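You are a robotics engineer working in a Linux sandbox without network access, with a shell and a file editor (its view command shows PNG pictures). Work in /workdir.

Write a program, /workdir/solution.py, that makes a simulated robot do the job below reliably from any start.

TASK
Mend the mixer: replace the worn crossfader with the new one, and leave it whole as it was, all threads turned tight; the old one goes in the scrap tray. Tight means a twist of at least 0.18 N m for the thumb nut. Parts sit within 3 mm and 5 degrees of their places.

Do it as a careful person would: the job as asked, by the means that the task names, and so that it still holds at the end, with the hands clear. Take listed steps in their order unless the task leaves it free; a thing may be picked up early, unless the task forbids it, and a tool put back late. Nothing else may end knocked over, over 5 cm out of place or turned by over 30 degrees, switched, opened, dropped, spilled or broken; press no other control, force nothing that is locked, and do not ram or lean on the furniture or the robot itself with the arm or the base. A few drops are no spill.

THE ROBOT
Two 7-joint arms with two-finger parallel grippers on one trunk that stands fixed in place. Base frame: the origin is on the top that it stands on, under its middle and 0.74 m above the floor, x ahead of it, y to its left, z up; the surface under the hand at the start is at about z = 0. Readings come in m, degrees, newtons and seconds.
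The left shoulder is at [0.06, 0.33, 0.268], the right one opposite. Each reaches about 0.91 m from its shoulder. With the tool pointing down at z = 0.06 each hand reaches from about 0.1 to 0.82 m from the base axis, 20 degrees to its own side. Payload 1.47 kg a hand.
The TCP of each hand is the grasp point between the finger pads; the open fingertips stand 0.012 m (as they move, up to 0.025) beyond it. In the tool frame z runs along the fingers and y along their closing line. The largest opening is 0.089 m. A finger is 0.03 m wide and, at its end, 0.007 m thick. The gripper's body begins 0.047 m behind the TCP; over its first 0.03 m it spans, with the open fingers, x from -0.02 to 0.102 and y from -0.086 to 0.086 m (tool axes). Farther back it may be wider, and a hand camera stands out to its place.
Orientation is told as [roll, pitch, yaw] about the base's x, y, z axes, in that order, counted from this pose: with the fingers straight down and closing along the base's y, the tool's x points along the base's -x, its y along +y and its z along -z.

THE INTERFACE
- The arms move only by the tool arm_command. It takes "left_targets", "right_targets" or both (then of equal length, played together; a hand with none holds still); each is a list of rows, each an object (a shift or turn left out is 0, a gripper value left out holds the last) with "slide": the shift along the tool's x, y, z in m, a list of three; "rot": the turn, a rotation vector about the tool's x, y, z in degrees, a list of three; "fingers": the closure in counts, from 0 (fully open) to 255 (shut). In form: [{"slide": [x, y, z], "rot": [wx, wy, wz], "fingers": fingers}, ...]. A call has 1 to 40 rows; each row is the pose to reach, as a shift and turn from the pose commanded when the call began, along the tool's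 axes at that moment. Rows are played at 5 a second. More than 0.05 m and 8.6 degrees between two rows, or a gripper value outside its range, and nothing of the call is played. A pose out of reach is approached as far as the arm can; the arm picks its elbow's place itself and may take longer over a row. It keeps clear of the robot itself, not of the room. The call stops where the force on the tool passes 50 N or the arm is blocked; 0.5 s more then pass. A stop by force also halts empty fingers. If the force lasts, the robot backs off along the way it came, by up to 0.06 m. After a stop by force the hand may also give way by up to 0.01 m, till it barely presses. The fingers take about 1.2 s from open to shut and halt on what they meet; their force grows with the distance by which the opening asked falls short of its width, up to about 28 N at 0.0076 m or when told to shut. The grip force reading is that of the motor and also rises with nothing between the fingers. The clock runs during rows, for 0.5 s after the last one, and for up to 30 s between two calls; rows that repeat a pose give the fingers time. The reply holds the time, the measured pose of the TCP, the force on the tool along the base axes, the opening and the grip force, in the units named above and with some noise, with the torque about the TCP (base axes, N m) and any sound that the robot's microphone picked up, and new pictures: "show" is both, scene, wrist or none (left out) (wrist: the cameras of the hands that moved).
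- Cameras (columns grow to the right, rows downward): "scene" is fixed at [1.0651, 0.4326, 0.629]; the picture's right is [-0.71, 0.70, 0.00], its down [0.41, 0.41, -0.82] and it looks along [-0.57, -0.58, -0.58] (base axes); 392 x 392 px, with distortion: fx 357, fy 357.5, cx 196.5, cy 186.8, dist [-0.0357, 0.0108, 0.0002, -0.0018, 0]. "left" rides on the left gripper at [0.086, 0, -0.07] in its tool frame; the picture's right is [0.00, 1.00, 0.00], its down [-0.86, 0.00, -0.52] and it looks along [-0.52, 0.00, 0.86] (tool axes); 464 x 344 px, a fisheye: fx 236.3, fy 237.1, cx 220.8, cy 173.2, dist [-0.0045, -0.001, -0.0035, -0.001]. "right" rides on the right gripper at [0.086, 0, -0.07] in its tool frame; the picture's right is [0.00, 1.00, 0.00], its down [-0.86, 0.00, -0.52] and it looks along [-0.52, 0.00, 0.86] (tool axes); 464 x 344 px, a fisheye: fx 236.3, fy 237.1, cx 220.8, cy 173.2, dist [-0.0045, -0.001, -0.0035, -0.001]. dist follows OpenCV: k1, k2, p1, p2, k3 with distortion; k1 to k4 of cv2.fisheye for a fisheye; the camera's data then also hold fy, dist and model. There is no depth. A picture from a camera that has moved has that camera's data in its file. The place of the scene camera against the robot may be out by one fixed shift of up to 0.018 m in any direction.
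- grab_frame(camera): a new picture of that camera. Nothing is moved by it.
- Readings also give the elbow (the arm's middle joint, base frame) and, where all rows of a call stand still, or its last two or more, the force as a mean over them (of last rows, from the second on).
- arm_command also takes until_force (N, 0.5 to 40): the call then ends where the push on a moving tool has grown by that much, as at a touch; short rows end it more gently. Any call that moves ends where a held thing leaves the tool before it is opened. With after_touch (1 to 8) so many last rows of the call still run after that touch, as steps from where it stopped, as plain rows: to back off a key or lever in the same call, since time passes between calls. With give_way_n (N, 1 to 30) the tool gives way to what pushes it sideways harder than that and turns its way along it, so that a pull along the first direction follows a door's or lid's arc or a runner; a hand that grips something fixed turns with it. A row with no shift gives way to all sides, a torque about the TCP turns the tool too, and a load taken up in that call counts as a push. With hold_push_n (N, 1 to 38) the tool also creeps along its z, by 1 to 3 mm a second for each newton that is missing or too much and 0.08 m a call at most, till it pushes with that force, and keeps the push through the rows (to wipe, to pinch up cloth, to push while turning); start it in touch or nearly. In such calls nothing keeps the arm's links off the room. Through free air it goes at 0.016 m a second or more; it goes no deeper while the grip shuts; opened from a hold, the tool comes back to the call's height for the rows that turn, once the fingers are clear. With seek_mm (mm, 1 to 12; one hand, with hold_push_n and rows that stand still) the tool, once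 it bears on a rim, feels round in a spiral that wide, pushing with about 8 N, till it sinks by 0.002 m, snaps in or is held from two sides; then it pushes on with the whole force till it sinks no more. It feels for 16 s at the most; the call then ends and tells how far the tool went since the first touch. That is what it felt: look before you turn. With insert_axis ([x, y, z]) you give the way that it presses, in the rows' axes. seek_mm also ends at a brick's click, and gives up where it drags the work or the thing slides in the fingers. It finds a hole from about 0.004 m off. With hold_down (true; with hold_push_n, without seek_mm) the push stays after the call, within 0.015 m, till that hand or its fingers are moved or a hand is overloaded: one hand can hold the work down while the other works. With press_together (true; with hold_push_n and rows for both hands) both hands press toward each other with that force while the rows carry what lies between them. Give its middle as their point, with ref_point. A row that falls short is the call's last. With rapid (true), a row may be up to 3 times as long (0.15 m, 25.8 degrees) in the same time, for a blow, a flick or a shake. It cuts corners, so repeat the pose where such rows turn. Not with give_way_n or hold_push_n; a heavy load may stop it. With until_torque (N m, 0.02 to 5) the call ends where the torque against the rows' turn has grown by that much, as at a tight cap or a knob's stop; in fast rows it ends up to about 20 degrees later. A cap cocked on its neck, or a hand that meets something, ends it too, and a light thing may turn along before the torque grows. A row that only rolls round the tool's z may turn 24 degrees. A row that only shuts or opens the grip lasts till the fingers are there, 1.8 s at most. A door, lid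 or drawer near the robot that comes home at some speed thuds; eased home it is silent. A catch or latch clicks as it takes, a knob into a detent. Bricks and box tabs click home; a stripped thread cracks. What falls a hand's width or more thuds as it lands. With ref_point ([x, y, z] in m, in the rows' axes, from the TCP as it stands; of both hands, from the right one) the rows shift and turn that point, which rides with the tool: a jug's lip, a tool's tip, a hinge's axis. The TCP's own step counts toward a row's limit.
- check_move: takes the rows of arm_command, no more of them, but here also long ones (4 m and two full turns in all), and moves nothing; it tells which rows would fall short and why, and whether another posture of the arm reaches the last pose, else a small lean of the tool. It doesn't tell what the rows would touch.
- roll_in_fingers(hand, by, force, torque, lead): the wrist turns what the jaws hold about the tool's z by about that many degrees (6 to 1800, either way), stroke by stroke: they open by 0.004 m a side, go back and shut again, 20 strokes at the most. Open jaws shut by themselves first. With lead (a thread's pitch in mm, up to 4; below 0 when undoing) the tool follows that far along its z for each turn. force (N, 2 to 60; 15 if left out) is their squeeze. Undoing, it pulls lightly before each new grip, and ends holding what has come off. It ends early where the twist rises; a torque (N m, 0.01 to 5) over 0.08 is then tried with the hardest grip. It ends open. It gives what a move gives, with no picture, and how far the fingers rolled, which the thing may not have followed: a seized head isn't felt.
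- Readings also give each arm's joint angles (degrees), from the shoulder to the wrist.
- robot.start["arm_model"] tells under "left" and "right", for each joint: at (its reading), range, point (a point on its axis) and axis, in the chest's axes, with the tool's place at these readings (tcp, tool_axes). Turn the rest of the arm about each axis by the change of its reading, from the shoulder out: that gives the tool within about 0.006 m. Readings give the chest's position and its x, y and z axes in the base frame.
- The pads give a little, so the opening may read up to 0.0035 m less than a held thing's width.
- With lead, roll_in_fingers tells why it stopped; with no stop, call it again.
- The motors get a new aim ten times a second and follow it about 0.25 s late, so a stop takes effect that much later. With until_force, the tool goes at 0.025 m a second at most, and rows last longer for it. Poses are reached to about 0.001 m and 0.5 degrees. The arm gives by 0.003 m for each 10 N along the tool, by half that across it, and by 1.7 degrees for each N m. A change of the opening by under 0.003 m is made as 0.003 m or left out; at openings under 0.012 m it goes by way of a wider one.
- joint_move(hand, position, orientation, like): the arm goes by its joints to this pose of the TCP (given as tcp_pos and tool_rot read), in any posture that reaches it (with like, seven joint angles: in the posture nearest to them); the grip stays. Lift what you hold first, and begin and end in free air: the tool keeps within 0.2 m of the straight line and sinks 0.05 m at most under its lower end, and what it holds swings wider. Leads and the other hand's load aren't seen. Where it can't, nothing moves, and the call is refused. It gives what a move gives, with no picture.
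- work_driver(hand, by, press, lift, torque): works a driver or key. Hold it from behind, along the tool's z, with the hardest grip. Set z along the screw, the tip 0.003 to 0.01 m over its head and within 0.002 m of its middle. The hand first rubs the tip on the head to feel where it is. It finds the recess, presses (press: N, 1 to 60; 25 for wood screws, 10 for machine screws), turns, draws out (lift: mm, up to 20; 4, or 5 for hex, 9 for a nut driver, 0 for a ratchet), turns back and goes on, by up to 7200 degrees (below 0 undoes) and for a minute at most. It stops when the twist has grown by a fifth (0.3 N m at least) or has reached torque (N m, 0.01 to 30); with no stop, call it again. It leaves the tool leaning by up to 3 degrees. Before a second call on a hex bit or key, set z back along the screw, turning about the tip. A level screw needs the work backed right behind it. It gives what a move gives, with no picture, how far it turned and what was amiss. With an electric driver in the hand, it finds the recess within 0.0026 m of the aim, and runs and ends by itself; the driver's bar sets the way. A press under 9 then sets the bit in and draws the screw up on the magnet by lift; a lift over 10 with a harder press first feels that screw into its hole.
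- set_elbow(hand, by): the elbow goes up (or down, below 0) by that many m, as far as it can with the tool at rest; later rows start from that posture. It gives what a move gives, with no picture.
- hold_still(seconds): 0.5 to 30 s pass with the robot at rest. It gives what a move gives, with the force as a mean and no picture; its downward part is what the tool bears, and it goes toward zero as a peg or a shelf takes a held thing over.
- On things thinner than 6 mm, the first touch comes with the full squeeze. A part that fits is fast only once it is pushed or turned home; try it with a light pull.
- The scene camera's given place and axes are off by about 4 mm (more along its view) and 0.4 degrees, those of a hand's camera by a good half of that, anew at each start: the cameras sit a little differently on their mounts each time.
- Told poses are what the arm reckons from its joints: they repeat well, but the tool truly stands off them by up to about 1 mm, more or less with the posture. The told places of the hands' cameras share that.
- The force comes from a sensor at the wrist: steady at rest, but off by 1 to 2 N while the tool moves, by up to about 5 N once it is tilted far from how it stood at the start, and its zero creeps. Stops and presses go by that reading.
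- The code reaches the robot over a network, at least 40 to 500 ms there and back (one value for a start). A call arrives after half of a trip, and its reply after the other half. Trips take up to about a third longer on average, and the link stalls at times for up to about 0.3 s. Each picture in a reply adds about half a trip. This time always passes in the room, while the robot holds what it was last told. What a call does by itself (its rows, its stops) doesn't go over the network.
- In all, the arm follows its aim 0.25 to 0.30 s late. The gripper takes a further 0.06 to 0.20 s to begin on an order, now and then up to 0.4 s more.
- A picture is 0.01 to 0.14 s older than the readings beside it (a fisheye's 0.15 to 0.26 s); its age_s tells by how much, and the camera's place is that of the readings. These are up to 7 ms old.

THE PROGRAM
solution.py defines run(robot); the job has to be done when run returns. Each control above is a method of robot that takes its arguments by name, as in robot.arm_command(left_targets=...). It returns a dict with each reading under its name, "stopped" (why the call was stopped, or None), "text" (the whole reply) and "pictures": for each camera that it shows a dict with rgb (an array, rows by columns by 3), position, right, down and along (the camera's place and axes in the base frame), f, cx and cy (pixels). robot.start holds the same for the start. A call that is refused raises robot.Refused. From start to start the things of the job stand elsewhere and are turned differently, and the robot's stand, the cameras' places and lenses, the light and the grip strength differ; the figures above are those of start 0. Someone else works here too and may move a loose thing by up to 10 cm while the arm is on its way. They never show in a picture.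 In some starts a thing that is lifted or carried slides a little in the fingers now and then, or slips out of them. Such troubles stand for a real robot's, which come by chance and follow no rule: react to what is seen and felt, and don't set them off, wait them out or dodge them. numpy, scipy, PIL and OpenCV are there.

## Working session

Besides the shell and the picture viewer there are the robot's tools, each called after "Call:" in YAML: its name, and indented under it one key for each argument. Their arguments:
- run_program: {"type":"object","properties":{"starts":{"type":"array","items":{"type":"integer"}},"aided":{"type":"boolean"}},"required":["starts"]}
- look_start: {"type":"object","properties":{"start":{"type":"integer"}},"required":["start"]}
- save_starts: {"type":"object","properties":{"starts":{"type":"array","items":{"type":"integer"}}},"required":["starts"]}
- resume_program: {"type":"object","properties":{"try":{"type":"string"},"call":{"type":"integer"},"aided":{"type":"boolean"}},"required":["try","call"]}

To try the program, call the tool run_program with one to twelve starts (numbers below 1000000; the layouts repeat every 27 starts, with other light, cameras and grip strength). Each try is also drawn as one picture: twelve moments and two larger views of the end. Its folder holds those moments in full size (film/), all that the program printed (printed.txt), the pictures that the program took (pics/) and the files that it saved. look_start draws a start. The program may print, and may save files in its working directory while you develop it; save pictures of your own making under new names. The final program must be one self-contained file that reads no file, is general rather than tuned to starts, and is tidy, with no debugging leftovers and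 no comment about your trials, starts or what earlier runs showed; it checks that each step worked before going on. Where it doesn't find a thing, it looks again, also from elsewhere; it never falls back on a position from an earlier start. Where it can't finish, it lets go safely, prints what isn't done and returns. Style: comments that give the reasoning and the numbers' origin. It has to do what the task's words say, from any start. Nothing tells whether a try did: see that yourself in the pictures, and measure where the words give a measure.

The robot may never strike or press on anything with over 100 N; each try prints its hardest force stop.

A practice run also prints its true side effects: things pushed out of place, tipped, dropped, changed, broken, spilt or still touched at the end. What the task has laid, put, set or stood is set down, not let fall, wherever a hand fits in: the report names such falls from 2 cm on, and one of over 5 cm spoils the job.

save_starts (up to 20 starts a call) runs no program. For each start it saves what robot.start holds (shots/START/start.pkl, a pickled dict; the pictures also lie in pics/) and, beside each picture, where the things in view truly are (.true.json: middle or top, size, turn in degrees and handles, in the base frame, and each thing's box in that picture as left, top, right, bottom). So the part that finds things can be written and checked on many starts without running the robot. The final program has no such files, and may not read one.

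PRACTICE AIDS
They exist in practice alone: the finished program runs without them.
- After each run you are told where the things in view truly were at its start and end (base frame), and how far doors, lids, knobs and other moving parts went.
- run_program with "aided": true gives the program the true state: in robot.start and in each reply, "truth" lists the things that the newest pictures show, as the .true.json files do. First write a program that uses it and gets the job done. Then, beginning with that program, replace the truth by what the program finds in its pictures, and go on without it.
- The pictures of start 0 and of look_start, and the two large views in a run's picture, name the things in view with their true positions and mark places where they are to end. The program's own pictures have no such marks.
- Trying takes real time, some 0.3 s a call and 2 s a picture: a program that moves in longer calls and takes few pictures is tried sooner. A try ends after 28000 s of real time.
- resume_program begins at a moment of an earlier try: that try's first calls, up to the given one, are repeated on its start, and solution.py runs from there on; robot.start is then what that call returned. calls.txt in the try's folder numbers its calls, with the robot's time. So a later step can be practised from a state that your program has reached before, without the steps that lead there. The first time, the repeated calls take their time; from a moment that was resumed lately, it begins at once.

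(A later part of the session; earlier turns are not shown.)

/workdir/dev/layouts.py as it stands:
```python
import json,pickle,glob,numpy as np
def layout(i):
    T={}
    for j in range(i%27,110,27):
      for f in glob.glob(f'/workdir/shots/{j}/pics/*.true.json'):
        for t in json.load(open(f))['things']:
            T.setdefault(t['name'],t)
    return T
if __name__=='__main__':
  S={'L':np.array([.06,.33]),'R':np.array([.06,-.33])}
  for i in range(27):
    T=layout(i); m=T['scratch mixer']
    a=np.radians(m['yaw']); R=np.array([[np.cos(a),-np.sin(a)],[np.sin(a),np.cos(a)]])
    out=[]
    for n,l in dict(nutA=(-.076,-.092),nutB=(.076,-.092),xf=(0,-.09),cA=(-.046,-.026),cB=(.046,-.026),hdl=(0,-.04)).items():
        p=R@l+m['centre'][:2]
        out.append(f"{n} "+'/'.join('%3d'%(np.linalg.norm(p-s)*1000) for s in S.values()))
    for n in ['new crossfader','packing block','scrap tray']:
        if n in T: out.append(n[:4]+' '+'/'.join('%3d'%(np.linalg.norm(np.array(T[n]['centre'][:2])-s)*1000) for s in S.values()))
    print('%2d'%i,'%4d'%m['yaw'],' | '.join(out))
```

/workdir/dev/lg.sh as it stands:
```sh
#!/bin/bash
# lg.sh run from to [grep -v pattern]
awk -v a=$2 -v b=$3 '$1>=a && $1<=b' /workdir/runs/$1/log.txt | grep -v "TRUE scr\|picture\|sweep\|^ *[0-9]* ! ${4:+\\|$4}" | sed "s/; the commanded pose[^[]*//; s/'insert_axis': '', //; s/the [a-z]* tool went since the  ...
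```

```bash
cd /workdir; sed -n 1,330p dev/src/g_job.py
```

```text
# --------------------------------------------------------------------------- the job

TIGHT = 0.26  # the 0.18 asked for, with room for the sensor's noise and zero
BRACE = 25  # on the mixer's middle, this keeps it down against a pull of as much
FIRM = 30  # to click a part home or draw it off; at about 35 N it would slide in the fingers


def sweep_yaws(start, end, step):
    """A row may roll far only if it does nothing else, so the yaws begin at the start."""
    return np.linspace(start, end, int(abs(end - start) / step) + 2)


class Job(Scene):

    def __init__(self, robot):
        super().__init__(robot)
        self.plate_place = None

    def holder(self, part):
        return next((arm for arm in self.arms.values() if arm.held is part), None)

    def over_seat(self, part):
        return bool(part.T[2, 2] > 0.9 and norm((part.T - self.mixer @ part.seat)[:2, 3]) < 6)

    def mark_fitted(self, part):
        part.fitted, part.T = True, self.mixer @ part.seat

    # ---- choosing

    def choices(self, part, T, usable=None, shifts=(None,)):
        """The hands and grips that can take the part at T, the easiest first."""
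        obstacles, options = self.obstacles(part), []
        for arm, grip in product(self.arms.values(), part.grips(T, shifts)):
            if arm.reaches(T @ grip.tool):
                posture = arm.posture(T @ grip.tool)
                options.append((posture.effort() + posture.stretch / 40, arm, grip))
        for _, arm, grip in sorted(options, key=lambda option: option[0]):
            if (self.workable(arm, grip, T, obstacles)
                    and (usable is None or usable(arm, grip))):
                yield arm, grip

    def first_workable(self, arm, grip, part, poses, lift=30):
        obstacles = self.obstacles(part)
        return next((T for T in poses if self.workable(arm, grip.plan, T, obstacles, lift)), None)

    def seat_for(self, arm, grip, part):
        """The part's pose on the mixer that this grip can reach, or None."""
        if (part.seat @ grip.tool)[2, 2] > -0.8:
            return None
        seats = [self.mixer @ part.seat @ turn(Z, yaw) for yaw in part.yaws]
        return self.first_workable(arm, grip, part, seats)

    def tray_spot(self, arm, grip):
        """A pose of the worn fader in the tray that this grip can reach, or None."""
        poses = [self.tray @ self.worn.lying(x, y, TRAY_FLOOR, yaw, turn(X, lean))
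                 for x, y in ((0, 0), (15, 0), (-15, 0), (0, 18), (0, -18))
                 for lean in (90, 270, 0, 15, -15) for yaw in (0, 180)]
        return self.first_workable(arm, grip, self.worn, poses, lift=45)

    def stroke(self, arm, grip, nut):
        """The widest range of the nut's yaw that this grip can turn it through."""
        obstacles, seat = self.obstacles(nut), self.mixer @ nut.seat
        free = [self.workable(arm, grip.plan, seat @ turn(Z, yaw), obstacles, lift=20)
                for yaw in range(0, 360, 10)]
        runs = [(next((n for n in range(36) if not free[(i + n) % 36]), 28), i) for i in range(36)]
        length, first = max(runs)
        return 10 * first, 10 * (first + min(length, 28) - 1)

    def nut_grip(self, nut):
        """The hand and tilt that turn a nut fastest. Only an upright tool can simply roll."""
        seat, options = self.mixer @ nut.seat, []
        for arm in self.arms.values():
            for tilt in TILTS:
                grip = nut.grip(np.eye(4), 0, tilt)
                low, high = self.stroke(arm, grip, nut)
                if high - low >= 60:  # a new grip takes some 4 s
                    seconds = 4 / (high - low) + 0.4 / (ROW_TURN if tilt else ROW_ROLL)
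                    stretch = arm.posture(seat @ turn(Z, (low + high) / 2) @ grip.tool).stretch
                    options.append((seconds + abs(stretch - 400) / 1e5 + abs(tilt) / 2000, arm, grip))
                    if high - low > 200:
                        break
        if not options:
            raise GiveUp('no hand can turn a thumb nut')
        return min(options, key=lambda option: option[0])[1:]

    def free_cells(self, part):
        """Cells of the table, and the room that each has to its edge and to other things."""
        xs, ys = np.arange(60, 900, 10), np.arange(-700, 700, 10)
        things = self.things(part)
        if part is not self.plate and self.plate.fitted and self.plate_place is not None:
            things += self.plate.shape.moved(self.plate_place)
        table = plan_view(self.overviews, ['table'], xs, ys, 0, self.things())['table'] > 0
        inland = 10 * cv2.distanceTransform(np.pad(table, 1).astype(np.uint8), cv2.DIST_L2, 5)[1:-1, 1:-1]
        cells = np.array(list(product(xs, ys, [10])), float)
        # Tall things have to stand farther off, for the hand.
        room = np.minimum.reduce([inland.ravel(), things.depth(cells), (things + STAND).depth(cells + 60 * Z) - 25])
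        return cells, room

    def parking(self, arm, grip, part, T, accept=None, swung=None):
        """A free place on the table, as near as may be, for a part that is held as at T.

        It is to lie the same way up as now, if the grip allows, or with the axes swung.
        """
        def fall(rest):  # a steeply tilted finger reaches lower than the part
            hand = gripper_shape(round(grip.width)).moved(part.lying(0, 0, 0, 0, rest) @ grip.tool)
            return max(1.5 - hand.bottom(), 0)

        rests = sorted(part.rests, key=lambda rest: -rest[2, :3] @ T[2, :3])
        rest = min(rests, key=lambda rest: fall(rest) > 12) if swung is None else swung
        cells, room = self.free_cells(part)
        obstacles, helper, height = self.obstacles(part), self.other(arm), fall(rest)
        robot = STAND + helper.shape() if helper.pressing else STAND
        room = np.minimum(room, robot.depth(cells + 60 * Z) - 25)
        need = 90 if part is self.plate else part.half[0] + 32
        away = norm(cells[:, :2] - SHOULDER[arm.side][:2], axis=1)
        cost = norm(cells[:, :2] - T[:2, 3], axis=1) + 3 * np.maximum(away - 630, 0) - np.minimum(room - need, 20)
        nearest = np.minimum(*(norm(cells[:, :2] - s[:2], axis=1) for s in SHOULDER.values()))
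        order = [i for i in np.argsort(cost) if room[i] > need and nearest[i] > 230 and away[i] < 690]
        tight = KDTree(cells[room < 15, :2])
        for i, by in product(order[:600:2] + order[600::9], sorted(range(-180, 180, 15), key=abs)):
            spot = part.lying(*cells[i, :2], height, yaw_of(T @ inv(rest)) + by, rest)
            if part is self.plate and tight.query(apply(spot, PLATE_EDGES[::4, :3])[:, :2])[0].min() < 7:
                continue
            if (arm.reaches(spot @ grip.tool, slack=-12 if swung is None else -2)
                    and arm.posture(spot @ grip.tool).shape(grip.opening).gap(robot) > 20
                    and self.workable(arm, grip, spot, obstacles, lift=90)
                    and (accept is None or accept(spot))):
                return spot
        return None

    def meeting(self, giver, grip, part, usable):
        """Where in the air the other hand can take a fader over: (its pose, the new grip), or None."""
        taker, obstacles = self.other(giver), self.obstacles(part)
        held = gripper_shape(round(grip.opening)).moved(grip.tool)
        takes = [take for rest in part.rests for take in part.grips(rest)
                 if take.width in (18, 76) and take.width != grip.width
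                 and min(gripper_shape(round(take.opening)).moved(backed(take.tool, back)).gap(held)
                         for back in (0, 30)) > 3]
        takes = sorted((take for take in takes if usable(taker, take)), key=lambda take: abs(take.tilt))[:3]
        for take, z in product(takes, (90, 130, 180, 240, 320)):
            hands, options = ((giver, grip), (taker, take)), []
            for yaw, roll in product(range(0, 360, 15), (45, -45, 32, -32, 58, -58)):
                axes = turn(Z, yaw) @ turn(X, roll)
                ways = [(axes @ g.tool)[:3, 2] for g in (grip, take)]
                # The hands point down and towards each other.
                if max(way[2] for way in ways) > -0.4 or ways[0][1] * giver.sign > -0.18:
                    continue
                for x, y in product(range(250, 700, 70), range(-280, 281, 70)):
                    T = pose((x, y, z)) @ axes
                    if all(arm.reaches(T @ g.tool, slack=-12) for arm, g in hands):
                        effort = sum(arm.posture(T @ g.tool).effort() for arm, g in hands)
                        options.append((effort + self.floor_at(T[:3, 3]), T))
            for _, T in sorted(options, key=lambda option: option[0]):
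                sides = [[arm.posture(backed(T @ g.tool, back)) for back in (0, 70)] for arm, g in hands]
                if (all(p.possible() and p.shape(OPEN).gap(obstacles) > 18 for side in sides for p in side)
                        and all(a.shape(grip.opening).gap(b.shape(take.opening)) > (3 if k == 0 else 16)
                                for k, (a, b) in enumerate(product(*sides)))):
                    return T, take
        return None

    # ---- taking and putting

    def grasp(self, arm, grip, part, T=None):
        """Closes the fingers on a part that stands at T."""
        T = part.T if T is None else T
        goal = T @ grip.tool
        self.approach(arm, grip, part, T)
        if arm.move(goal, 5, until_force=6) and apart(arm.T, goal) < 2.5:
            arm.move(backed(arm.T, 1))  # the tips met what the part stands on
        if apart(arm.T, goal) < 4:
            arm.tare()
            arm.play([SHUT])
        if not -3.5 < arm.width - grip.width < 2.5:
            part.fitted, part.settled = False, True  # so that it is looked for
            raise Trouble(f'the fingers did not close on the {part.name}')
        # The fingers centre it and set it straight; along them it lies where it was seen.
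        missed = (inv(goal) @ arm.T)[:3, 3] * (1, 0, 1)
        return Grip(grip.tool @ pose(missed), grip.width, grip.tilt, grip.opening, grip)

    def approach(self, arm, grip, part, T):
        goal = backed(T @ grip.tool, 34)
        if apart(arm.aim, goal) > 6:
            self.travel(arm, goal, grip.opening)
        if part.fitted:
            arm.settle(goal)

    def take(self, arm, grip, part):
        arm.held, arm.grip = part, grip
        part.fitted = part.settled = False

    def fetch(self, part, usable=None):
        """Picks up a loose part with a usable grip, first moving it to where there is one."""
        def righting(arm, grip):
            return grip.tilt == TILTS[-1] and grip.swung(90)[2, 2] > part.T[2, 2] + 0.5

        def wanted(T):
            return next(self.choices(part, T, righting if part.toppled else usable), None)

        def choose():
            good = wanted(part.T)
            others = (self.choices(part, part.T, shifts=shifts) for shifts in ([None], [0], [-10, 10]))
            return good, good or next(chain(*others), None)

        for _ in range(8):
            arm, grip = choose()[1] or (self.nearest(part.T[:3, 3]), None)
            self.find(part, arm, grip and part.T @ grip.tool)
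            if self.over_seat(part):
                self.mark_fitted(part)
                raise Trouble(f'the {part.name} is on its seat, and may be fast there')
            good, some = choose()
            if not some:
                raise Trouble(f'no hand can get at the {part.name}')
            if some[0] is not arm:
                continue
            self.take(arm, self.grasp(self.use(arm), some[1], part), part)
            arm.move(raised(arm.aim, 25), 10)
            if not good:
                self.park(arm, wanted)
            elif part.toppled:
                self.tip_over(arm)
            else:
                return arm
        raise Trouble(f'the {part.name} cannot be brought into a usable grip')

    def set_down(self, arm, T, height=25):
        part = arm.held
        self.travel(arm, raised(T @ arm.grip.tool, height))
        met = arm.lower(T @ arm.grip.tool, 10, 3.5)
        if met is None or met > 10:
            raise Trouble(f'the {part.name} does not come to rest where it should')
        part.T, part.settled = pose((part.T - T)[:3, 3] * (1, 1, 0)) @ T, True
        arm.let_go()

    def park(self, arm, accept=None):
        """Puts the held part on the table, if possible in a pose that accept agrees to."""
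        spot = self.parking(arm, arm.grip, arm.held, arm.held.T, accept)
        if spot is None:
            self.retire(self.other(arm))
            spot = self.parking(arm, arm.grip, arm.held, arm.held.T)
        if spot is None:
            raise GiveUp(f'there is no room for the {arm.held.name}')
        self.set_down(arm, spot)

    def tip_over(self, arm):
        """Sets the held part down swung so far that it tips on to its next face."""
        part = arm.held
        for by in (84, 74, 64):
            spot = self.parking(arm, arm.grip, part, part.T, swung=arm.grip.swung(by))
            if spot is not None:
                self.set_down(arm, spot)
                part.T, part.settled = self.fallen(part, part.T), False
                return
        self.park(arm)

    def hand_over(self, giver, usable):
        part, taker = giver.held, self.other(giver)
        plan = self.meeting(giver, giver.grip.plan, part, usable)
        if plan is None:
            self.park(giver)
            raise Trouble(f'the hands cannot meet with the {part.name}')
        T, take = plan
        self.use(giver)
        self.travel(giver, T @ giver.grip.tool)
        giver.settle(T @ giver.grip.tool)
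        self.travel(taker, backed(T @ take.tool, 70), take.opening)
        grip = self.grasp(taker, take, part)
        giver.held = giver.grip = None
        self.take(taker, grip, part)
        giver.play([min(giver.width + 14, OPEN)])
        giver.move(backed(giver.aim, 70))
        taker.play([taker.aim])
        self.retire(giver)
        return taker

    def braces(self, helper, part):
        """Tool poses that press a shut hand on the mixer against a pull on the part, best first."""
        spots = [(x, y, PANEL) for x in (-85, -28, 0, 28, 85) for y in (25, 55, 85, 120)]
        if self.plate.fitted:
            spots += [(x, y, DECK) for x in (-85, 85) for y in (-55, -10)] + [(x, -120, DECK) for x in (-40, 40)]
        sides, options = [(100, X), (100, -X), (135, Y), (135, -Y)], []
        for spot in spots:
            # The push that keeps a mixer of 20 N from tipping over any side under a pull of 25 N.
            push = max((25 * (d - part.seat[:3, 3] @ n) - 20 * d) / (d - spot @ n) for d, n in sides)
            point = apply(self.mixer, spot)
            facing = np.degrees(np.arctan2(*(SHOULDER[helper.side] - point)[1::-1]))
            for lean, side, roll in product((20, 35, 50, 65), range(-60, 61, 20), (0, 90, 270)):
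                axes = turn(Z, facing + side) @ turn(Y, lean) @ turn(Z, roll) @ DOWN
                corner = Z * (np.abs(axes[2, :2]) @ (15, 7))  # the tips touch with a corner
                T = backed(pose(point + corner) @ axes, tip_length(0))
                if push < 45 and helper.reaches(T):
                    options.append((helper.posture(T).effort() + 3 * push, T))
        obstacles = self.obstacles()
        return [T for _, T in sorted(options, key=lambda option: option[0])
                if helper.posture(raised(T, 5)).shape(0).gap(obstacles) > 4
                and helper.reaches(raised(T, 30), slack=7)]

    def plan_pull(self, part):
        """The hand and grip for a pull, and the other hand's brace: the mixer is too light for it."""
        choices, braces = list(islice(self.choices(part, part.T), 16)), {}
        if not choices:
            raise GiveUp(f'no hand can get at the {part.name}')
        for arm, grip in choices if part is not self.plate else ():
            helper, goal = self.other(arm), part.T @ grip.tool
            busy = union(arm.posture(T).shape(grip.opening)
                         for T in (goal, backed(goal, 34), raised(goal, 45)))
            if helper not in braces:
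                braces[helper] = [(T, helper.posture(T).shape(0)) for T in self.braces(helper, part)]
            clear = [T for T, body in braces[helper] if body.gap(busy) > 14]
            if clear:
                kept = [T for T in clear if helper.pressing and apart(T, helper.T) < 8]
                return arm, grip, (kept or clear)[0]
        return *choices[0], None

    def hold_down(self, helper, T):
        """Presses by position: the arm then acts as a spring and pushes back as hard as needed."""
        self.travel(helper, raised(T, 30), SHUT)
        helper.pressing = True
        met = helper.lower(T, 8, 4)
        if met is None or abs(met) > 7:
            raise Trouble('the mixer is not under the helping hand')
        helper.bear(BRACE)

    # ---- taking apart

    def pull_off(self, part):
        """Draws a cap, the plate or the worn fader straight up from its seat."""
        arm, grip, brace = self.plan_pull(part)
        helper = self.other(arm)
```

```bash
cd /workdir; sed -n 330,600p dev/src/g_job.py
```

```text
        helper = self.other(arm)
        if brace is None or not helper.pressing or apart(brace, helper.T) > 8:
            self.retire(helper)
            self.locate_mixer(arm, part.T @ grip.tool)
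            arm, grip, brace = self.plan_pull(part)
            helper = self.other(arm)
        for _ in range(2):  # where one hand bars the other's way, they come in the other order
            if brace is not None and not helper.pressing:
                self.hold_down(helper, brace)
            self.approach(self.use(arm), grip, part, part.T)
        if brace is not None and not helper.pressing:
            raise Trouble("the hands are in each other's way")
        if not self.mixer_in_sight(arm):
            raise Trouble('the mixer is not where it was')
        self.take(arm, self.grasp(arm, grip, part), part)
        start = arm.T
        arm.bear(-FIRM)
        if arm.load[2] < -6:
            arm.move(start, 3)
            arm.let_go()
            self.mark_fitted(part)
            raise Trouble(f'the {part.name} does not come off')
        arm.aim = arm.T
        arm.move(raised(start, 42), 10)
        return arm

    def turn_nut(self, arm, grip, nut, start, end, step=ROW_ROLL, **options):
        """Turns the nut from one yaw towards another along its thread; gives the yaw reached."""
        yaws = sweep_yaws(start, end, min(step, ROW_TURN) if grip.tilt else step)
        if arm.play([nut.tool_at(grip, yaw, yaw - start) for yaw in yaws], **options):
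            middle = (start + end) / 2
            end = middle + yaw_of(inv(nut.T @ turn(Z, middle)) @ arm.T @ inv(grip.tool))
        nut.undone += end - start
        return end

    def regrip(self, arm, grip, nut, start, end):
        yaws = sweep_yaws(start, end, ROW_TURN if grip.tilt else ROW_ROLL)
        stopped = arm.play([grip.opening] + [nut.tool_at(grip, yaw) for yaw in yaws] + [SHUT])
        if stopped or abs(arm.width - grip.width) > 3:
            raise Trouble('the nut is no longer between the fingers')
        if norm(arm.load[:2]) > 6:  # the hand gives way to the stud, or it would drag the mixer
            before = arm.aim
            arm.bear(0)
            nut.T = pose((arm.aim - before)[:3, 3]) @ nut.T

    def grasp_nut(self, nut, undoing):
        """Takes hold of a nut on its stud at one end of the stroke; gives hand, grip and stroke."""
        arm, grip = self.nut_grip(nut)
        self.retire(self.other(arm))
        self.locate_mixer(arm, nut.tool_at(grip, self.stroke(arm, grip, nut)[0 if undoing else 1]))
        low, high = self.stroke(arm, grip, nut)
        self.grasp(arm, grip, nut, nut.tool_at(grip, low if undoing else high) @ inv(grip.tool))
        return arm, grip, low, high

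    def unscrew(self, nut):
        arm, grip, low, high = self.grasp_nut(nut, undoing=True)
        while nut.undone < 2 * nut.thread:
            yaw = self.turn_nut(arm, grip, nut, low, high)
            if nut.undone > nut.thread - 100 and not arm.tug():
                if not arm.move(raised(nut.tool_at(grip, yaw), 14), 3, until_force=6):
                    self.take(arm, grip, nut)
                    arm.move(raised(arm.aim, 18), 10)
                    return arm
            self.regrip(arm, grip, nut, yaw, low)
        raise GiveUp('a thumb nut does not come off')

    def free(self, part):
        """Gets a part into a hand from wherever it is."""
        if part.fitted:
            return self.unscrew(part) if part in self.nuts else self.pull_off(part)
        return self.holder(part) or self.fetch(part)

    def put_aside(self, part):
        if self.plate_place is None:  # the largest part chooses first
            arm, grip = next(self.choices(self.plate, self.plate.T), (None, None))
            self.plate_place = arm and self.parking(arm, grip, self.plate, self.plate.T)
            if self.plate_place is None:
                raise GiveUp('the plate cannot be reached, or there is no room for it')
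        self.park(self.free(part))

    def scrap(self, worn):
        def usable(arm, grip):
            return self.tray_spot(arm, grip) is not None

        if self.holder(worn):  # it would not go as it was held
            self.park(self.holder(worn))
        if not worn.fitted:
            self.find(worn, self.nearest(worn.T[:3, 3]))
            if self.floor_at(worn.T[:3, 3]) == TRAY_FLOOR and worn.T[2, 3] < 23:
                return
        arm = self.free(worn)
        if self.other(arm).pressing:
            self.retire(self.other(arm))
        if not usable(arm, arm.grip):
            arm = self.hand_over(arm, usable)
        self.locate_tray(arm)
        spot = self.tray_spot(arm, arm.grip)
        if spot is None:
            raise Trouble('the tray is out of reach')
        self.set_down(arm, spot, 45)

    # ---- putting together

    def offer(self, arm, seat):
        """Brings the held part over a seat on the mixer and lowers it to a touch; gives its goal."""
        part = arm.held
        for looked in (False, True):
            self.travel(arm, raised(self.mixer @ seat @ arm.grip.tool, part.entry + 14))
            if part is self.plate or looked or self.mixer_in_sight(arm):
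                break
            self.locate_mixer(arm)
        if part is self.plate:
            self.check_hold(arm)
        goal = self.mixer @ seat @ arm.grip.tool
        arm.settle(raised(goal, part.entry + 5))
        arm.lower(goal, 3, 5 if part is self.plate else 3.5)
        return goal

    def push_on(self, part):
        """Fits a cap, the new fader or the plate."""
        def usable(arm, grip):
            return self.seat_for(arm, grip, part) is not None

        def passable(arm, grip):
            return usable(arm, grip) or (grip.width == 76 and self.meeting(arm, grip, part, usable))

        def home():  # the plate has no catch, but sinks to its level only over both studs
            return arm.T[2, 3] - goal[2, 3] < 2 if part is self.plate else 'snap' in arm.heard

        if part.fitted or self.holder(part):  # the last try went wrong: begin afresh
            self.park(self.free(part))
        if part is self.plate:  # once in the hand, it hides the mixer
            self.locate_mixer(self.nearest(self.mixer[:3, 3]))
        arm = self.fetch(part, passable if part is self.new else usable)
        if not usable(arm, arm.grip):
            arm = self.hand_over(arm, usable)
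        seat = self.seat_for(arm, arm.grip, part)
        if seat is None:
            raise Trouble(f'the seat of the {part.name} is out of reach')
        goal = self.offer(arm, inv(self.mixer) @ seat)
        for force in (FIRM, FIRM + 8):
            if not home():
                arm.seek(10 if part is self.plate else force)
            if not home() and part is not self.plate:  # the search may end before the catch takes
                arm.bear(force)
                arm.bear(0)
        if not (home() or arm.tug()):
            raise Trouble(f'the {part.name} does not go home')
        arm.let_go()
        self.mark_fitted(part)

    def start_nut(self, nut):
        """Sets a nut on its stud and turns it till the thread holds; gives hand, grip and stroke."""
        arm, best = self.nut_grip(nut)
        self.fetch(nut, lambda a, grip: a is arm and grip.tilt == best.tilt)
        grip, (low, high) = arm.grip, self.stroke(arm, arm.grip, nut)
        for _ in range(3):
            goal = raised(self.offer(arm, nut.seat @ turn(Z, high)), nut.thread * nut.climb)
            if arm.T[2, 3] - goal[2, 3] > 1.4:  # it stands on the stud's tip, 2.7 mm above the thread
                arm.seek(5)
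            if abs(arm.T[2, 3] - goal[2, 3]) < 2:
                # The stud has centred the nut, so its axis is now known by touch. The first turn
                # bears down a little, or the joints' play may lift it off again.
                arm.held = None
                nut.T, nut.undone = pose((arm.T - goal)[:3, 3] - 1.8 * Z) @ self.mixer @ nut.seat, nut.thread
                self.turn_nut(arm, grip, nut, high, low)
                nut.T = raised(nut.T, 1.5)
                arm.move(nut.tool_at(grip, low))
                if arm.tug():
                    nut.fitted, arm.grip = True, None
                    self.regrip(arm, grip, nut, low, high)
                    return arm, grip, low, high
                self.take(arm, grip, nut)
            arm.move(raised(arm.aim, 15), 5)
        raise Trouble('the nut does not take on its stud')

    def screw_on(self, nut):
        if self.holder(nut):  # it would not go on as it was held
            self.park(self.holder(nut))
        arm, grip, low, high = self.grasp_nut(nut, undoing=False) if nut.fitted else self.start_nut(nut)
        yaw, twists = high, []  # the twist after each small step since the nut met resistance
        # The fingers may slip over the nut's corners before the twist is full; then less will do.
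        while max(twists, default=0) < (TIGHT if len(twists) < 12 else 0.21):
            if nut.undone < -nut.thread / 2:
                raise Trouble('the nut does not tighten')
            if yaw - low < 10:
                self.regrip(arm, grip, nut, yaw, high)
                yaw = high
            if twists and max(twists[-5:]) > 0.08:  # it now grows by 0.012 N m a degree
                yaw = self.turn_nut(arm, grip, nut, yaw, yaw - 4)
                twists.append(arm.twist(nut.T[:3, 3]))
            else:
                step = ROW_TURN if nut.undone - (yaw - low) < 200 else ROW_ROLL
                yaw = self.turn_nut(arm, grip, nut, yaw, low, step, until_torque=0.1)
                twists = [0.1] if yaw > low or abs(arm.twist(nut.T[:3, 3])) > 0.06 else []
        arm.let_go()
        if nut.undone > nut.thread / 3:
            self.put_aside(nut)
            raise Trouble('the nut jammed high on its thread')
        nut.undone = 0
        self.mark_fitted(nut)

    # ---- the whole

    def recover(self):
        """Brings both hands into free air after trouble."""
        for arm in self.arms.values():
            part = arm.held
            if part and arm.width < arm.grip.width - 5:
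                arm.held = None
                part.settled = self.over_seat(part)
                part.T = self.mixer @ part.seat if part.settled else self.fallen(part, part.T)
            if arm.pressing:
                self.retire(arm)
            elif arm.held:
                arm.move(raised(arm.aim, 30), 8)
            elif arm.T[2, 3] < 300:
                arm.let_go()

    def attempt(self, step, *arguments):
        """Does a step, up to seven times. However it fails, the hands are freed first."""
        for tries_left in reversed(range(7)):
            try:
                return step(*arguments)
            except (Trouble, GiveUp, self.robot.Refused) as trouble:
                for _ in range(2):
                    with suppress(Trouble, self.robot.Refused):
                        self.recover()
                        break
                if isinstance(trouble, GiveUp) or not tries_left:
                    raise GiveUp(trouble) from None
                print('Trying again:', trouble)

    def steps(self):
        return ([(f'take off a {part.name}', self.put_aside, part) for part in (*self.caps, *self.nuts)]
                + [('take off the plate', self.put_aside, self.plate),
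                   ('put the worn crossfader in the tray', self.scrap, self.worn),
                   ('fit the new crossfader', self.push_on, self.new),
                   ('put the plate back', self.push_on, self.plate)]
                + [('tighten a thumb nut', self.screw_on, nut) for nut in self.nuts]
                + [(f'put a {cap.name} back', self.push_on, cap) for cap in self.caps[::-1]])

    def finish(self):
        """Sets down whatever is still held and draws both hands back."""
        for arm in sorted(self.arms.values(), key=lambda arm: not arm.held):
            try:
                if arm.held:
                    self.attempt(lambda: arm.held and self.park(arm))
                self.attempt(self.retire, arm)
            except GiveUp as reason:
                print(f'The {arm.side} hand is not clear: {reason}.')


def run(robot):
    job = Job(robot)
    steps = job.steps()
    try:
        job.attempt(job.survey)
        while steps:
            job.attempt(*steps[0][1:])
            steps.pop(0)
        print('The crossfader is replaced.')
    except GiveUp as reason:
        print(f'Stopped: {reason}. Not done:', '; '.join(name for name, *_ in steps))
    finally:
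        job.finish()
```

```bash
cd /workdir; cat dev/x5.py; cat dev/harness.py dev/x2.py | head -170; grep -h "DRILL\|Trying" runs/025_start61/log.txt | cut -c1-150
```

```text
# ---- drop drill: each small part is dropped several times on the way between its seat and the table
def _drill(robot):
    job = Job(robot); rng = np.random.default_rng(int(abs(robot.start['left_tcp_pos'][0]) * 1e4) + SEED)
    job.attempt(job.survey)
    def drop(part):
        arm = job.fetch(part); a, b = part.T[:3, 3].copy(), (job.mixer @ part.seat)[:3, 3]
        f = rng.uniform(0.1, 0.95); p = a + (b - a) * f; p[2] = rng.uniform(110, 135)
        job.travel(arm, pose(p - part.T[:3, 3]) @ arm.T)
        P('PRINT INJECT drop', part.name, part.T[:3, 3].round())
        try: arm.play([min(arm.grip.width + 12, OPEN)]); arm.play([arm.aim] * 2); arm.play([SHUT])
        except Slipped: job.recover()
    for part in (job.caps[0], job.caps[1], job.nuts[0]):
        try:
            job.attempt(job.put_aside, part)
            for k in range(3):
                t0 = _T[0]; job.attempt(drop, part); job.attempt(job.put_aside, part)
                job.attempt(job.find, part, job.nearest(part.T[:3, 3]))
                t = min([t for t in _TRUTH['last'] if t['name'] == part.name], key=lambda t: norm(np.multiply(t['centre'], 1000) - part.T[:3, 3]))
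                print('DRILL', part.name[:9], 'tilt', t['tilt'], 'off %.0f' % norm(np.multiply(t['centre'], 1000) - part.T[:3, 3]), '%.0fs' % (_T[0] - t0))
        except GiveUp as e:
            print('DRILL FAIL', part.name, e); job.finish()
    job.finish()
_run = _drill
SEED = 0


# ======================================================================== dev harness
import pickle as _pk, time as _time, traceback as _tb
_LOG = open('log.txt', 'a', buffering=1); _T = [0.0]; _TRUTH = {}; _VIEWS = []
def P(*a): _LOG.write(' '.join(map(str, (f'{_T[0]:4.0f}', *a))) + '\n')
def _f(v, n=1): return '(' + ' '.join(f'{x:.{n}f}' for x in np.ravel(v)) + ')'
def _p(T): return 'None' if T is None else _f(T[:3, 3]) + f' yaw {yaw_of(T):.1f} up {_f(T[2, :3], 2)}'
def _truth(names=None):
    for t in _TRUTH.get('last') or []:
        if names is None or any(n in t['name'] for n in names):
            P('      TRUE', t['name'], _f(np.multiply(t.get('centre', t.get('top')), 1000), 0), t['yaw'], t.get('tilt'))
class _Proxy:
    def __init__(s, r): s._r = r; s.start = r.start; s.Refused = r.Refused; _TRUTH['last'] = r.start.get('truth'); s.n = 0
    def __getattr__(s, name):
        fn = getattr(s._r, name)
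        def call(**kw):
            s.n += 1
            try: o = fn(**kw)
            except s.Refused as e: P('REFUSED', name, e); raise
            _T[0] = o.get('time', _T[0])
            if o.get('truth'): _TRUTH['last'] = o['truth']
            if name == 'grab_frame': P(f'    #{s.n} picture', kw['camera']); return o
            h = kw.get('hand') or ('left' if 'left_targets' in kw else 'right')
            opts = {k: (v if not isinstance(v, list) else '') for k, v in kw.items() if not k.endswith('targets') and k != 'hand'}
            ex = [(k, v) for k, v in o.items() if k not in ('stopped', 'text', 'time', 'truth', 'pictures', 'taken', 'arm_model') and not k.startswith(('left', 'right', 'chest', 'stopped'))]
            st = (o['stopped'] or '').replace('the force on the tool changed by as much as was asked', 'TOUCH').replace('stopped in ', '').replace(f' ({h} hand)', '')
            if h + '_tcp_pos' in o:
                P(f'    #{s.n}', h[0], name if name != 'arm_command' else f'{len(kw[h + "_targets"])}r', _f(np.multiply(o[h + '_tcp_pos'], 1000)), _f(o[h + '_tool_rot'], 0), 'F' + _f(o[h + '_wrist_force']),
                  'Tz %.2f' % o[h + '_ft_torque'][2], 'w%.1f' % (1000 * o[h + '_gripper_width']), 'j7 %.0f' % o[h + '_joint angles'][6], 'EL%.0f' % (1000 * o[h + '_elbow'][1]) if abs(o[h + '_elbow'][1]) > 0.39 else '', opts or '', st[:110], ex or '')
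            else: P(name, o['text'])
            return o
        return call
def _show(x):
    if isinstance(x, Arm): return x.side
    if isinstance(x, Part): return x.name
    if isinstance(x, np.ndarray): return _p(x) if x.shape == (4, 4) else _f(x)
    if isinstance(x, Grip): return f'grip(w{x.width:.0f} {_f(x.tool[:3, 3])} z{_f(x.tool[:3, 2], 2)})'
    if isinstance(x, (list, tuple)): return '[' + ', '.join(map(_show, x[:5])) + ']'
    if isinstance(x, float): return f'{x:.2f}'
    if isinstance(x, View): return f'view{getattr(x, "n", "")}'
    return str(x)[:40] if isinstance(x, (int, str, bool, type(None), np.generic)) else type(x).__name__
def _trace(cls, name, after=None, enter=True):
    fn = getattr(cls, name, None)
    if fn is None: return
    def wrapped(self, *a, **k):
        if enter: P('>', name, *map(_show, a))
        try: r = fn(self, *a, **k)
        except Exception as e: P('!', name, type(e).__name__, e); raise
        if after: after(self, a, r)
        return r
    setattr(cls, name, wrapped)
_view0 = Scene.view
def _view(self, camera, picture=None):
    v = _view0(self, camera, picture); v.n = len(_VIEWS)
    _VIEWS.append(dict(cam=camera, t=_T[0], T=v.T.copy(), mount=self.arms[camera].mount if camera in self.arms else np.eye(4), rgb=v.rgb, tint=v.tint, focal=v.focal, centre=v.centre, dist=v.dist, fisheye=v.fisheye,
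                       screen=(v.screen.frames, v.screen.halves, v.screen.pads), truth=_TRUTH.get('last'), mixer=self.mixer, tray=self.tray, block=self.block, leaflet=self.leaflet, parts=[(p.T, p.fitted) for p in self.parts],
                       tools={s: (a.T, a.width, a.held and self.parts.index(a.held), a.grip and a.grip.tool) for s, a in self.arms.items()}))
    _pk.dump(_VIEWS[-1], open('views.pkl', 'ab')); P('      view', v.n, camera)
    return v
Scene.view = _view
_sweep0 = sweep
def sweep(*a, **k):
    r = _sweep0(*a, **k); P('      sweep', a[1][0][0], *[f'{s:.2f} {_f(T[:3, 3], 0)} {yaw_of(T):.0f};' for s, T in r[:2]]); return r
_trace(Scene, 'fit_mixer', lambda s, a, r: (P('      mixer', _p(r[0])[:-20], f'share {r[1]:.2f} n {r[2]}', _f(r[3][:3, 3]) + _f(rotvec(r[3]), 2) if r[3][0, 3] else ''), _truth(['mixer'])), enter=False)
for _n in ('survey', 'calibrate', 'locate_mixer', 'overview'): _trace(Scene, _n)
_trace(Scene, 'find_things', lambda s, a, r: _truth(['new', 'tray', 'block', 'leaflet', 'mixer']))
for _n in ('put_aside','scrap','push_on','screw_on','pull_off','unscrew','hold_down','fetch','park','hand_over','offer','start_nut','grasp_nut','recover','find','locate_tray','set_down','finish'): _trace(Job, _n)
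_trace(Job, 'grasp', lambda s, a, r: P('      grasped', _show(r)))
_trace(Job, 'recognise', lambda s, a, r: (P('      recognise', a[0].name, len(a[2]), 'starts', f'{r[0]:.2f}', _p(r[1])), _truth([a[0].name])), enter=False)
_trace(Job, 'check_hold', lambda s, a, r: P('      hold', _show(a[0].grip)))
_run = run
def print(*a): P('PRINT', *a); __import__('builtins').print(f'{_T[0]:.0f}', *a)
def run(robot):
    t0 = _time.time()
    try: _run(_Proxy(robot))
    except Exception: P(_tb.format_exc()); print(_tb.format_exc()[-300:])
    P('END real', _time.time() - t0, 'cpu', _time.process_time())
 177 PRINT Trying again: the crossfader cap slipped from the fingers
 352 PRINT DRILL crossfade tilt 0 off 1 142s
 406 PRINT DRILL crossfade tilt 0 off 2 54s
 478 PRINT DRILL crossfade tilt 0 off 1 72s
 683 PRINT Trying again: the left hand did not get where it was sent
 725 PRINT DRILL channel f tilt 0 off 1 182s
 805 PRINT DRILL channel f tilt 0 off 1 80s
1087 PRINT Trying again: the left hand did not get where it was sent
1112 PRINT Trying again: the left hand did not get where it was sent
1143 PRINT DRILL channel f tilt 90 off 0 338s
1460 PRINT DRILL thumb nut tilt 0 off 1 66s
1559 PRINT DRILL thumb nut tilt 0 off 1 100s
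1571 PRINT Trying again: no free way for the right hand
1602 PRINT Trying again: the thumb nut is not to be found
1632 PRINT Trying again: the thumb nut is not to be found
1663 PRINT Trying again: the thumb nut is not to be found
1674 PRINT Trying again: the right hand cannot get a view
1679 PRINT Trying again: the right hand cannot get a view
1684 PRINT DRILL FAIL thumb nut the right hand cannot get a view
1700 PRINT Trying again: the thumb nut slipped from the fingers
```

```bash
cd /workdir; cat dev/off.py; cat dev/mock.py | head -150
```

```text
import sys,pickle,glob,json,time; sys.path.insert(0,'/workdir/dev')
from sol import *
from layouts import layout
def save(ims,out='/workdir/v/a.png',cols=2):
    h=max(i.shape[0] for i in ims); w=max(i.shape[1] for i in ims)
    W=np.zeros((h*((len(ims)+cols-1)//cols),w*cols,3),np.uint8)
    for k,i in enumerate(ims):
        if i.ndim==2: i=np.dstack([np.uint8(255*np.clip(i,0,1))]*3)
        W[(k//cols)*h:(k//cols)*h+i.shape[0],(k%cols)*w:(k%cols)*w+i.shape[1]]=i
    cv2.imwrite(out,W[...,::-1])
def logs(run): return {e['tag']:e for e in pickle.load(open(f'/workdir/runs/{run}_start0/log.pkl','rb'))}
def tool(r,h): return pose(np.multiply(r[h+'_tcp_pos'],1000),Rotation.from_euler('xyz',r[h+'_tool_rot'],degrees=True).as_matrix())@DOWN
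def screen(r): return union(Posture(h,tool(r,h)).shape(r[h+"_gripper_width"]*1000,np.multiply(r[h+"_elbow"],1000)) for h in SHOULDER)
def start_views(s):
    st=pickle.load(open(f'/workdir/shots/{s}/start.pkl','rb'))
    return st,[View(p,np.eye(4),table_tint(p['rgb']),screen(st)) for p in st['pictures'].values()]
def tpose(t): return at(*np.multiply(t['centre'][:2],1000),0,t['yaw'])
def big(v,sc=2,g=.7): return cv2.resize((255*(v.rgb/255.)**g).astype(np.uint8),None,fx=sc,fy=sc,interpolation=cv2.INTER_CUBIC)
def dots(im,v,P,sc=2,col=(255,0,255),r=18):
    for u,w in v.project(np.array(P)):
        if abs(u)<2000 and abs(w)<2000: cv2.circle(im,(int((u+.5)*sc*16-8),int((w+.5)*sc*16-8)),r,col,-1,cv2.LINE_AA,4)
    return im
STARTS=sorted(int(d.split('/')[-1]) for d in glob.glob('/workdir/shots/*'))
def wrap(a,m=360): return (a+m/2)%m-m/2
def records(d):
    out=[]
    with open(f'/workdir/runs/{d}/views.pkl','rb') as f:
        while True:
            try: out.append(pickle.load(f))
            except EOFError: return out
def view_of(r,mount=None):
    v=View.__new__(View); v.T=r['T'].copy() if mount is None else r['T']@inv(r['mount'])@mount
    for k in ('rgb','tint','focal','centre','dist','fisheye'): setattr(v,k,r[k])
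    v.screen=Shape(*r['screen']); v.glaring=(v.rgb[...,1]>245).mean()>0.3; v.rec=r; return v
class FakeRobot:
    class Refused(Exception): pass
    def __init__(s): s.start=pickle.load(open('/workdir/shots/0/start.pkl','rb'))
def job_of(r):
    j=Job(FakeRobot()); j.mixer=r['mixer']
    for p,(T,f) in zip(j.parts,r['parts']): p.T,p.fitted=T,f
    for k in ('tray','block','leaflet'): setattr(j,k,r.get(k))
    for s,(T,w,h,g) in r['tools'].items():
        a=j.arms[s]; a.T=a.aim=T; a.width=w
        if g is not None and h is not None: a.held=j.parts[h]; a.grip=Grip(g,w,0,w+14)
    return j
def true(r,name): return [t for t in r['truth'] or [] if name in t['name']]
def crop(v,P,half=50,sc=3,ch=None,pts=None):
    u=v.project(np.array([P]))[0]; M=np.float32([[sc,0,sc*(half-u[0])],[0,sc,sc*(half-u[1])]])
    src=(255*(v.rgb/255.)**.7).astype(np.uint8) if ch is None else np.dstack([np.uint8(255*np.clip(v.channels[ch],0,1))]*3)
    im=cv2.warpAffine(src,M,(2*half*sc,)*2,flags=cv2.INTER_CUBIC)
    if pts is not None:
        for a,b in v.project(pts)@M[:,:2].T+M[:,2]: cv2.circle(im,(int(a*16),int(b*16)),16,(255,0,255),-1,cv2.LINE_AA,4)
    return im
"""Kinematic stand-in for the robot: checks the planning on every layout without the simulator."""
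import sys; sys.path.insert(0,'/workdir/dev')
from off import *
import sol, traceback
class Mock:
    class Refused(Exception): pass
    def __init__(s,n):
        s.start,s.views=start_views(n); s.start=dict(s.start); s.r=dict(s.start); s.T={h:tool(s.start,h) for h in SHOULDER}; s.t=0; s.job=None; s.tz=0; s.calls=0
    def reply(s,h,stopped=None,**kw):
        T=s.T[h]; P=Posture(h,T); r=s.r
        r.update({h+'_tcp_pos':T[:3,3]/1000,h+'_tool_rot':Rotation.from_matrix((T@DOWN)[:3,:3]).as_euler('xyz',degrees=True),h+'_elbow':P.elbow/1000,h+'_joint angles':[0]*6+[P.spin*(1 if h=='left' else -1)]})
        s.calls+=1; return {**r,'stopped':stopped,**kw}
    def set_elbow(s,hand,by): return s.reply(hand)
    def arm_command(s,left_targets=None,right_targets=None,**o):
        h='left' if left_targets else 'right'; rows=left_targets or right_targets; assert len(rows)<=40
        T0=prev=s.T[h]; s.t+=.8
        for r in rows:
            T=T0@pose(np.multiply(r['slide'],1000))@turn(r['rot']); w=rotvec(inv(prev)@T)
            assert apart(T,prev)<=50 and (norm(w)<=8.6 or (norm(w[:2])<.1 and norm(w)<=24)),(apart(T,prev),w)
            s.t+=max(.2,apart(T,prev)/25 if 'until_force' in o else 0); prev=T
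            if 'fingers' in r: s.r[h+'_gripper_width']=max(OPEN*(1-r['fingers']/255),s.stop.get(h,0) if r['fingers']==255 else 0)/1000; s.t+=.6
        s.T[h]=prev; return s.reply(h,heard='snap' if 'hold_push_n' in o else None)
def trial(n,verbose=False):
    L=layout(n); rob=Mock(n); rob.stop={}; job=Job(rob); notes=[]; t0=time.time()
    def survey():
        job.leaflet=tpose(L['leaflet']); job.set_mixer(tpose(L['scratch mixer'])); job.tray=tpose(L['scrap tray'])
        job.block=sweep(rob.views,BLOCK_PATTERN,(500,0),600,6,np.arange(0,180,10),things=job.things())[0][1]
        t=L['new crossfader']; job.new.T=pose(np.multiply(t['centre'],1000)*(1,1,0)+Z*9)@turn(Z,t['yaw'])@turn(X,90)@pose(Z*-6); job.overviews=list(rob.views)
        
        for arm in job.arms.values(): arm.move(pose((max(arm.aim[0,3],480),np.clip(arm.aim[1,3],-420,420),380),arm.aim[:3,:3]),40)
        job.overview(); a=job.nearest(apply(job.mixer,(*SOCKET,0))); job.calibrate(a); job.calibrate(job.other(a)); job.overviews=list(rob.views)
    job.survey=survey; job.view=lambda *a:None
    job.find_mixer=lambda v,r,**k:(job.mixer,np.eye(4)); job.fit_mixer=lambda v,T,**k:(job.mixer,1,99,np.eye(4)); job.check_hold=lambda a:None
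    job.recognise=lambda part,v,st,*a:(1,part.T); job.locate_tray=lambda arm:job.look(arm,job.tray[:3,3],250)
    g0=job.grasp
    def grasp(arm,grip,part,T=None):
        rob.stop[arm.side]=grip.width; notes.append(f'{arm.side[0].upper()}{grip.tilt or ""}'+('e' if grip.width==76 else 'x' if grip.width==40.5 else '')); return g0(arm,grip,part,T)
    job.grasp=grasp
    def lower(arm,T,beyond,force):
        if arm.held in job.nuts and T[2,3]>70: T=raised(T,4.8)
        arm.move(T,5,until_force=3); return 0
    Arm.lower=lower
    Arm.tug=lambda arm:state['on']; Arm.bear=lambda arm,f:None; Arm.seek=lambda arm,f:setattr(arm,'heard','snap'); state={'on':False}; so=job.screw_on
    def screw_on(n): state['on']=True; so(n)
    job.screw_on=screw_on; ng=job.nut_grip
    def nut_grip(n):
        a,g=ng(n); job.nut_tilt=g.tilt; lo,hi=job.stroke(a,g,n); notes.append(f'<{hi-lo}>'); return a,g
    job.nut_grip=nut_grip
    tn=job.turn_nut
    def turn_nut(arm,grip,nut,a,b,*r,**k):
        y=tn(arm,grip,nut,a,b,*r,**k)
        if b<a and nut.undone<0: arm.torque=Z*.4
        else: arm.torque=Z*0
        return y
    job.turn_nut=turn_nut; h0=job.hold_down
    def hold(helper,T):
        rob.stop[helper.side]=0
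        h0(helper,T)
        notes.append(f'h{angle(helper.aim[:3,2],-Z):.0f}(%d,%d)'%tuple(apply(inv(job.mixer)@T,(0,0,25))[:2].round()))
    pp=job.plan_pull
    def plan_pull(part):
        r=pp(part)
        if r[2] is None and part is not job.plate: notes.append('NOHELP')
        return r
    job.plan_pull=plan_pull
    job.hold_down=hold; ho=job.hand_over
    def hand(g,u): a=ho(g,u); notes.append('@%d,%d,%d'%tuple(a.held.T[:3,3])); return a
    job.hand_over=hand
    try:
        job.survey()
        for name,step,part in job.steps(): notes.append('|'); step(part)
        job.finish(); res='ok'
    except Exception as e:
        res=f'FAIL {type(e).__name__} {e}'
        if verbose or not isinstance(e,(Trouble,GiveUp)): traceback.print_exc(limit=-4)
    print(n,res,f'{rob.t:.0f}s cpu {time.time()-t0:.0f}',' '.join(x for x in notes if x).replace(' | ','|'),flush=True)
    return job
if __name__=='__main__':
    from multiprocessing import Pool
    ns=[int(a) for a in sys.argv[1:]] or [i for i in range(27) if i!=17]
    if len(ns)==1: trial(ns[0],True)
    else:
        with Pool(2) as p: 
            class _N:
                pass
            def f(n): trial(n)
            import os
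        pid=os.fork()
        for n in ns[pid>0::2]: trial(n)
        if pid: os.wait()
```

```bash
cd /workdir; W=170 dev/lg.sh 025_start61 1556 1605 | head -50; echo ......; W=170 dev/lg.sh 025_start62 805 830 | head -40
```

```text
1556 #888 r 1r (670.0 -190.5 27.9) (0 0 -171) F(0.3 -0.1 -0.1) Tz 0.00 w38.4 j7 -4 
1557 #889 r 3r (669.3 -190.2 57.6) (0 0 -171) F(0.0 -0.2 -0.4) Tz -0.01 w38.4 j7 -3 
1557 > find thumb nut right
1559 #890 r 3r (644.5 -194.0 74.5) (0 0 -171) F(0.1 0.1 -0.1) Tz -0.01 w38.4 j7 -3 
1559 view 75 right
1559 recognise thumb nut 1 starts 0.92 (669.8 -189.8 7.5) yaw 24.1
1559 TRUE thumb nut (670 -190 8) -168.0 0
1559 TRUE thumb nut (649 138 82) 131.0 0
1559 PRINT DRILL thumb nut tilt 0 off 1 100s
1559 > fetch thumb nut
1559 > find thumb nut right (669.8 -189.8 28.2) yaw 24.1 up (0.00 0.00 -1.00)
1561 #892 r 2r (646.9 -199.8 75.0) (0 0 -156) F(0.1 0.1 0.1) Tz -0.01 w38.4 j7 -17 
1561 view 76 right
1561 recognise thumb nut 1 starts 0.96 (670.0 -189.9 7.5) yaw 28.9
1561 TRUE thumb nut (670 -190 8) -168.0 0
1561 TRUE thumb nut (649 138 82) 131.0 0
1561 > grasp right grip(w25 (0.0 0.0 20.7) z(0.00 0.00 -1.00)) thumb nut
1564 #894 r 6r (670.0 -189.8 62.6) (0 -0 179) F(-0.1 -0.1 0.0) Tz 0.00 w38.4 j7 7 
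1566 #895 r 7r (670.0 -189.7 28.5) (0 -0 179) F(0.0 0.0 0.1) Tz -0.01 w38.4 j7 6 {'until_force': 6} 
1568 #896 r 1r (670.0 -189.7 28.2) (0 -0 179) F(0.3 0.3 -0.1) Tz -0.01 w24.8 j7 6 
1568 grasped grip(w25 (-0.0 0.0 20.7) z(0.00 0.00 -1.00))
1569 #897 r 3r (669.0 -190.0 53.4) (0 -0 179) F(-0.1 -0.2 -0.8) Tz -0.01 w24.8 j7 7 
1569 > recover
1571 #898 r 4r (669.2 -189.6 83.4) (0 -0 179) F(0.0 0.1 -0.6) Tz -0.01 w24.8 j7 7 
1571 PRINT Trying again: no free way for the right hand
1571 > fetch thumb nut
1571 > find thumb nut right (669.2 -189.6 83.4) yaw -1.3 up (-0.00 0.00 -1.00)
1573 #899 r 4r (643.6 -189.0 129.5) (0 -0 179) F(0.1 0.3 -0.3) Tz -0.01 w24.8 j7 8 
1573 view 77 right
1573 recognise thumb nut 0 starts 0.00 None
1573 TRUE thumb nut (644 -188 109) -168.0 1
1573 TRUE thumb nut (649 138 82) 131.0 0
1573 recognise thumb nut 0 starts 0.00 None
1573 TRUE thumb nut (644 -188 109) -168.0 1
1573 TRUE thumb nut (649 138 82) 131.0 0
1576 #901 r 10r (684.1 -261.0 270.7) (0 -0 179) F(-0.2 0.3 -0.6) Tz 0.00 w24.8 j7 2 
1578 #902 r 2r (711.6 -309.1 271.2) (0 -0 179) F(-0.1 0.7 -0.5) Tz -0.02 w24.8 j7 -2 
1578 view 78 right
1578 > overview
1580 #904 l 2r (537.7 364.1 380.1) (1 15 174) F(0.3 -0.2 -2.0) Tz 0.02 w39.3 j7 -2 EL391 
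1581 #905 l set_elbow (537.8 363.7 380.1) (1 15 174) F(0.4 -0.3 -1.9) Tz 0.01 w39.3 j7 -4 {'by': (0.0067295987079277215)} 
1582 #906 l 1r (567.2 361.2 379.5) (0 22 170) F(0.3 -0.2 -2.2) Tz 0.02 w39.3 j7 -8 
1583 #907 l 1r (570.1 359.9 381.2) (0 22 170) F(0.4 -0.1 -2.0) Tz 0.00 w39.3 j7 -9 
1585 #908 l 1r (570.0 359.9 380.5) (0 22 170) F(0.4 -0.1 -2.0) Tz 0.01 w88.8 j7 -9 
1585 view 79 left
1585 view 80 scene
1588 #911 l 2r (583.4 285.9 381.2) (1 15 173) F(0.0 -0.4 -1.9) Tz 0.02 w88.8 j7 -2 
1590 #912 l 2r (597.7 213.4 381.9) (1 8 176) F(0.3 -0.5 -1.7) Tz 0.01 w88.8 j7 4 
1593 #913 l 4r (611.1 138.1 344.3) (0 0 179) F(0.2 -0.7 -1.5) Tz -0.01 w88.8 j7 10 
1595 #914 l 5r (612.5 138.5 154.2) (0 0 179) F(0.6 -0.7 -1.3) Tz -0.02 w88.8 j7 7 
......
 805 #448 l 3r (480.0 499.3 381.2) (0 0 180) F(-0.2 0.9 -1.0) Tz 0.00 w38.9 j7 -17 
 809 #449 r 10r (449.1 -93.3 380.5) (0 -0 -171) F(-0.1 0.0 -0.4) Tz 0.00 w0.0 j7 22 
 811 #450 r 10r (444.7 -53.3 75.3) (0 -0 -170) F(0.3 0.6 -0.4) Tz 0.00 w0.0 j7 24 
 814 #451 r 1r (444.4 -53.7 74.8) (0 -0 -170) F(0.5 0.4 -0.3) Tz 0.00 w36.0 j7 24 
 814 view 56 right
 814 recognise thumb nut 1 starts 1.05 (469.2 -48.9 7.5) yaw -112.2
 814 TRUE thumb nut (469 -49 8) -6.0 0
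 814 TRUE thumb nut (626 248 82) 126.0 0
 814 > grasp right grip(w25 (0.0 0.0 20.7) z(0.00 0.00 -1.00)) thumb nut
 815 #453 r 3r (469.3 -48.6 63.3) (0 -0 -172) F(0.1 0.2 -0.2) Tz 0.00 w36.0 j7 25 
 817 #454 r 7r (468.7 -48.4 28.8) (0 -0 -172) F(0.3 0.1 -0.2) Tz 0.00 w36.0 j7 25 {'until_force': 6} 
 819 #455 r 1r (468.7 -48.4 28.9) (0 -0 -172) F(0.3 0.0 -0.1) Tz -0.01 w24.9 j7 25 
 819 grasped grip(w25 (0.2 -0.4 21.4) z(0.00 0.00 -1.00))
 820 #456 r 3r (468.3 -48.4 53.6) (0 -0 -172) F(0.2 0.3 -0.9) Tz 0.00 w24.9 j7 25 
 820 > recover
 821 #457 r 4r (469.4 -48.6 83.8) (0 -0 -172) F(0.3 -0.2 -1.3) Tz -0.01 w24.9 j7 26 
 821 PRINT Trying again: no free way for the right hand
 821 > fetch thumb nut
 821 > find thumb nut right (469.8 -48.5 83.1) yaw 37.6 up (-0.00 -0.00 -1.00)
 824 #458 r 7r (449.7 -63.1 130.0) (-0 -0 -143) F(0.5 0.2 -0.7) Tz 0.00 w24.9 j7 -3 
 824 view 57 right
 824 recognise thumb nut 0 starts 0.00 None
 824 TRUE thumb nut (450 -63 108) 23.0 0
 824 TRUE thumb nut (626 248 82) 126.0 0
 824 recognise thumb nut 0 starts 0.00 None
 824 TRUE thumb nut (450 -63 108) 23.0 0
 824 TRUE thumb nut (626 248 82) 126.0 0
 827 #460 r 10r (510.0 -18.1 293.2) (-0 -1 -143) F(0.2 0.3 -0.9) Tz 0.00 w24.9 j7 -3 
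 827 view 58 right
 827 > overview
 830 #462 l 4r (569.5 359.8 380.9) (-0 22 170) F(-0.1 1.3 -0.6) Tz -0.09 w38.9 j7 -8 
```

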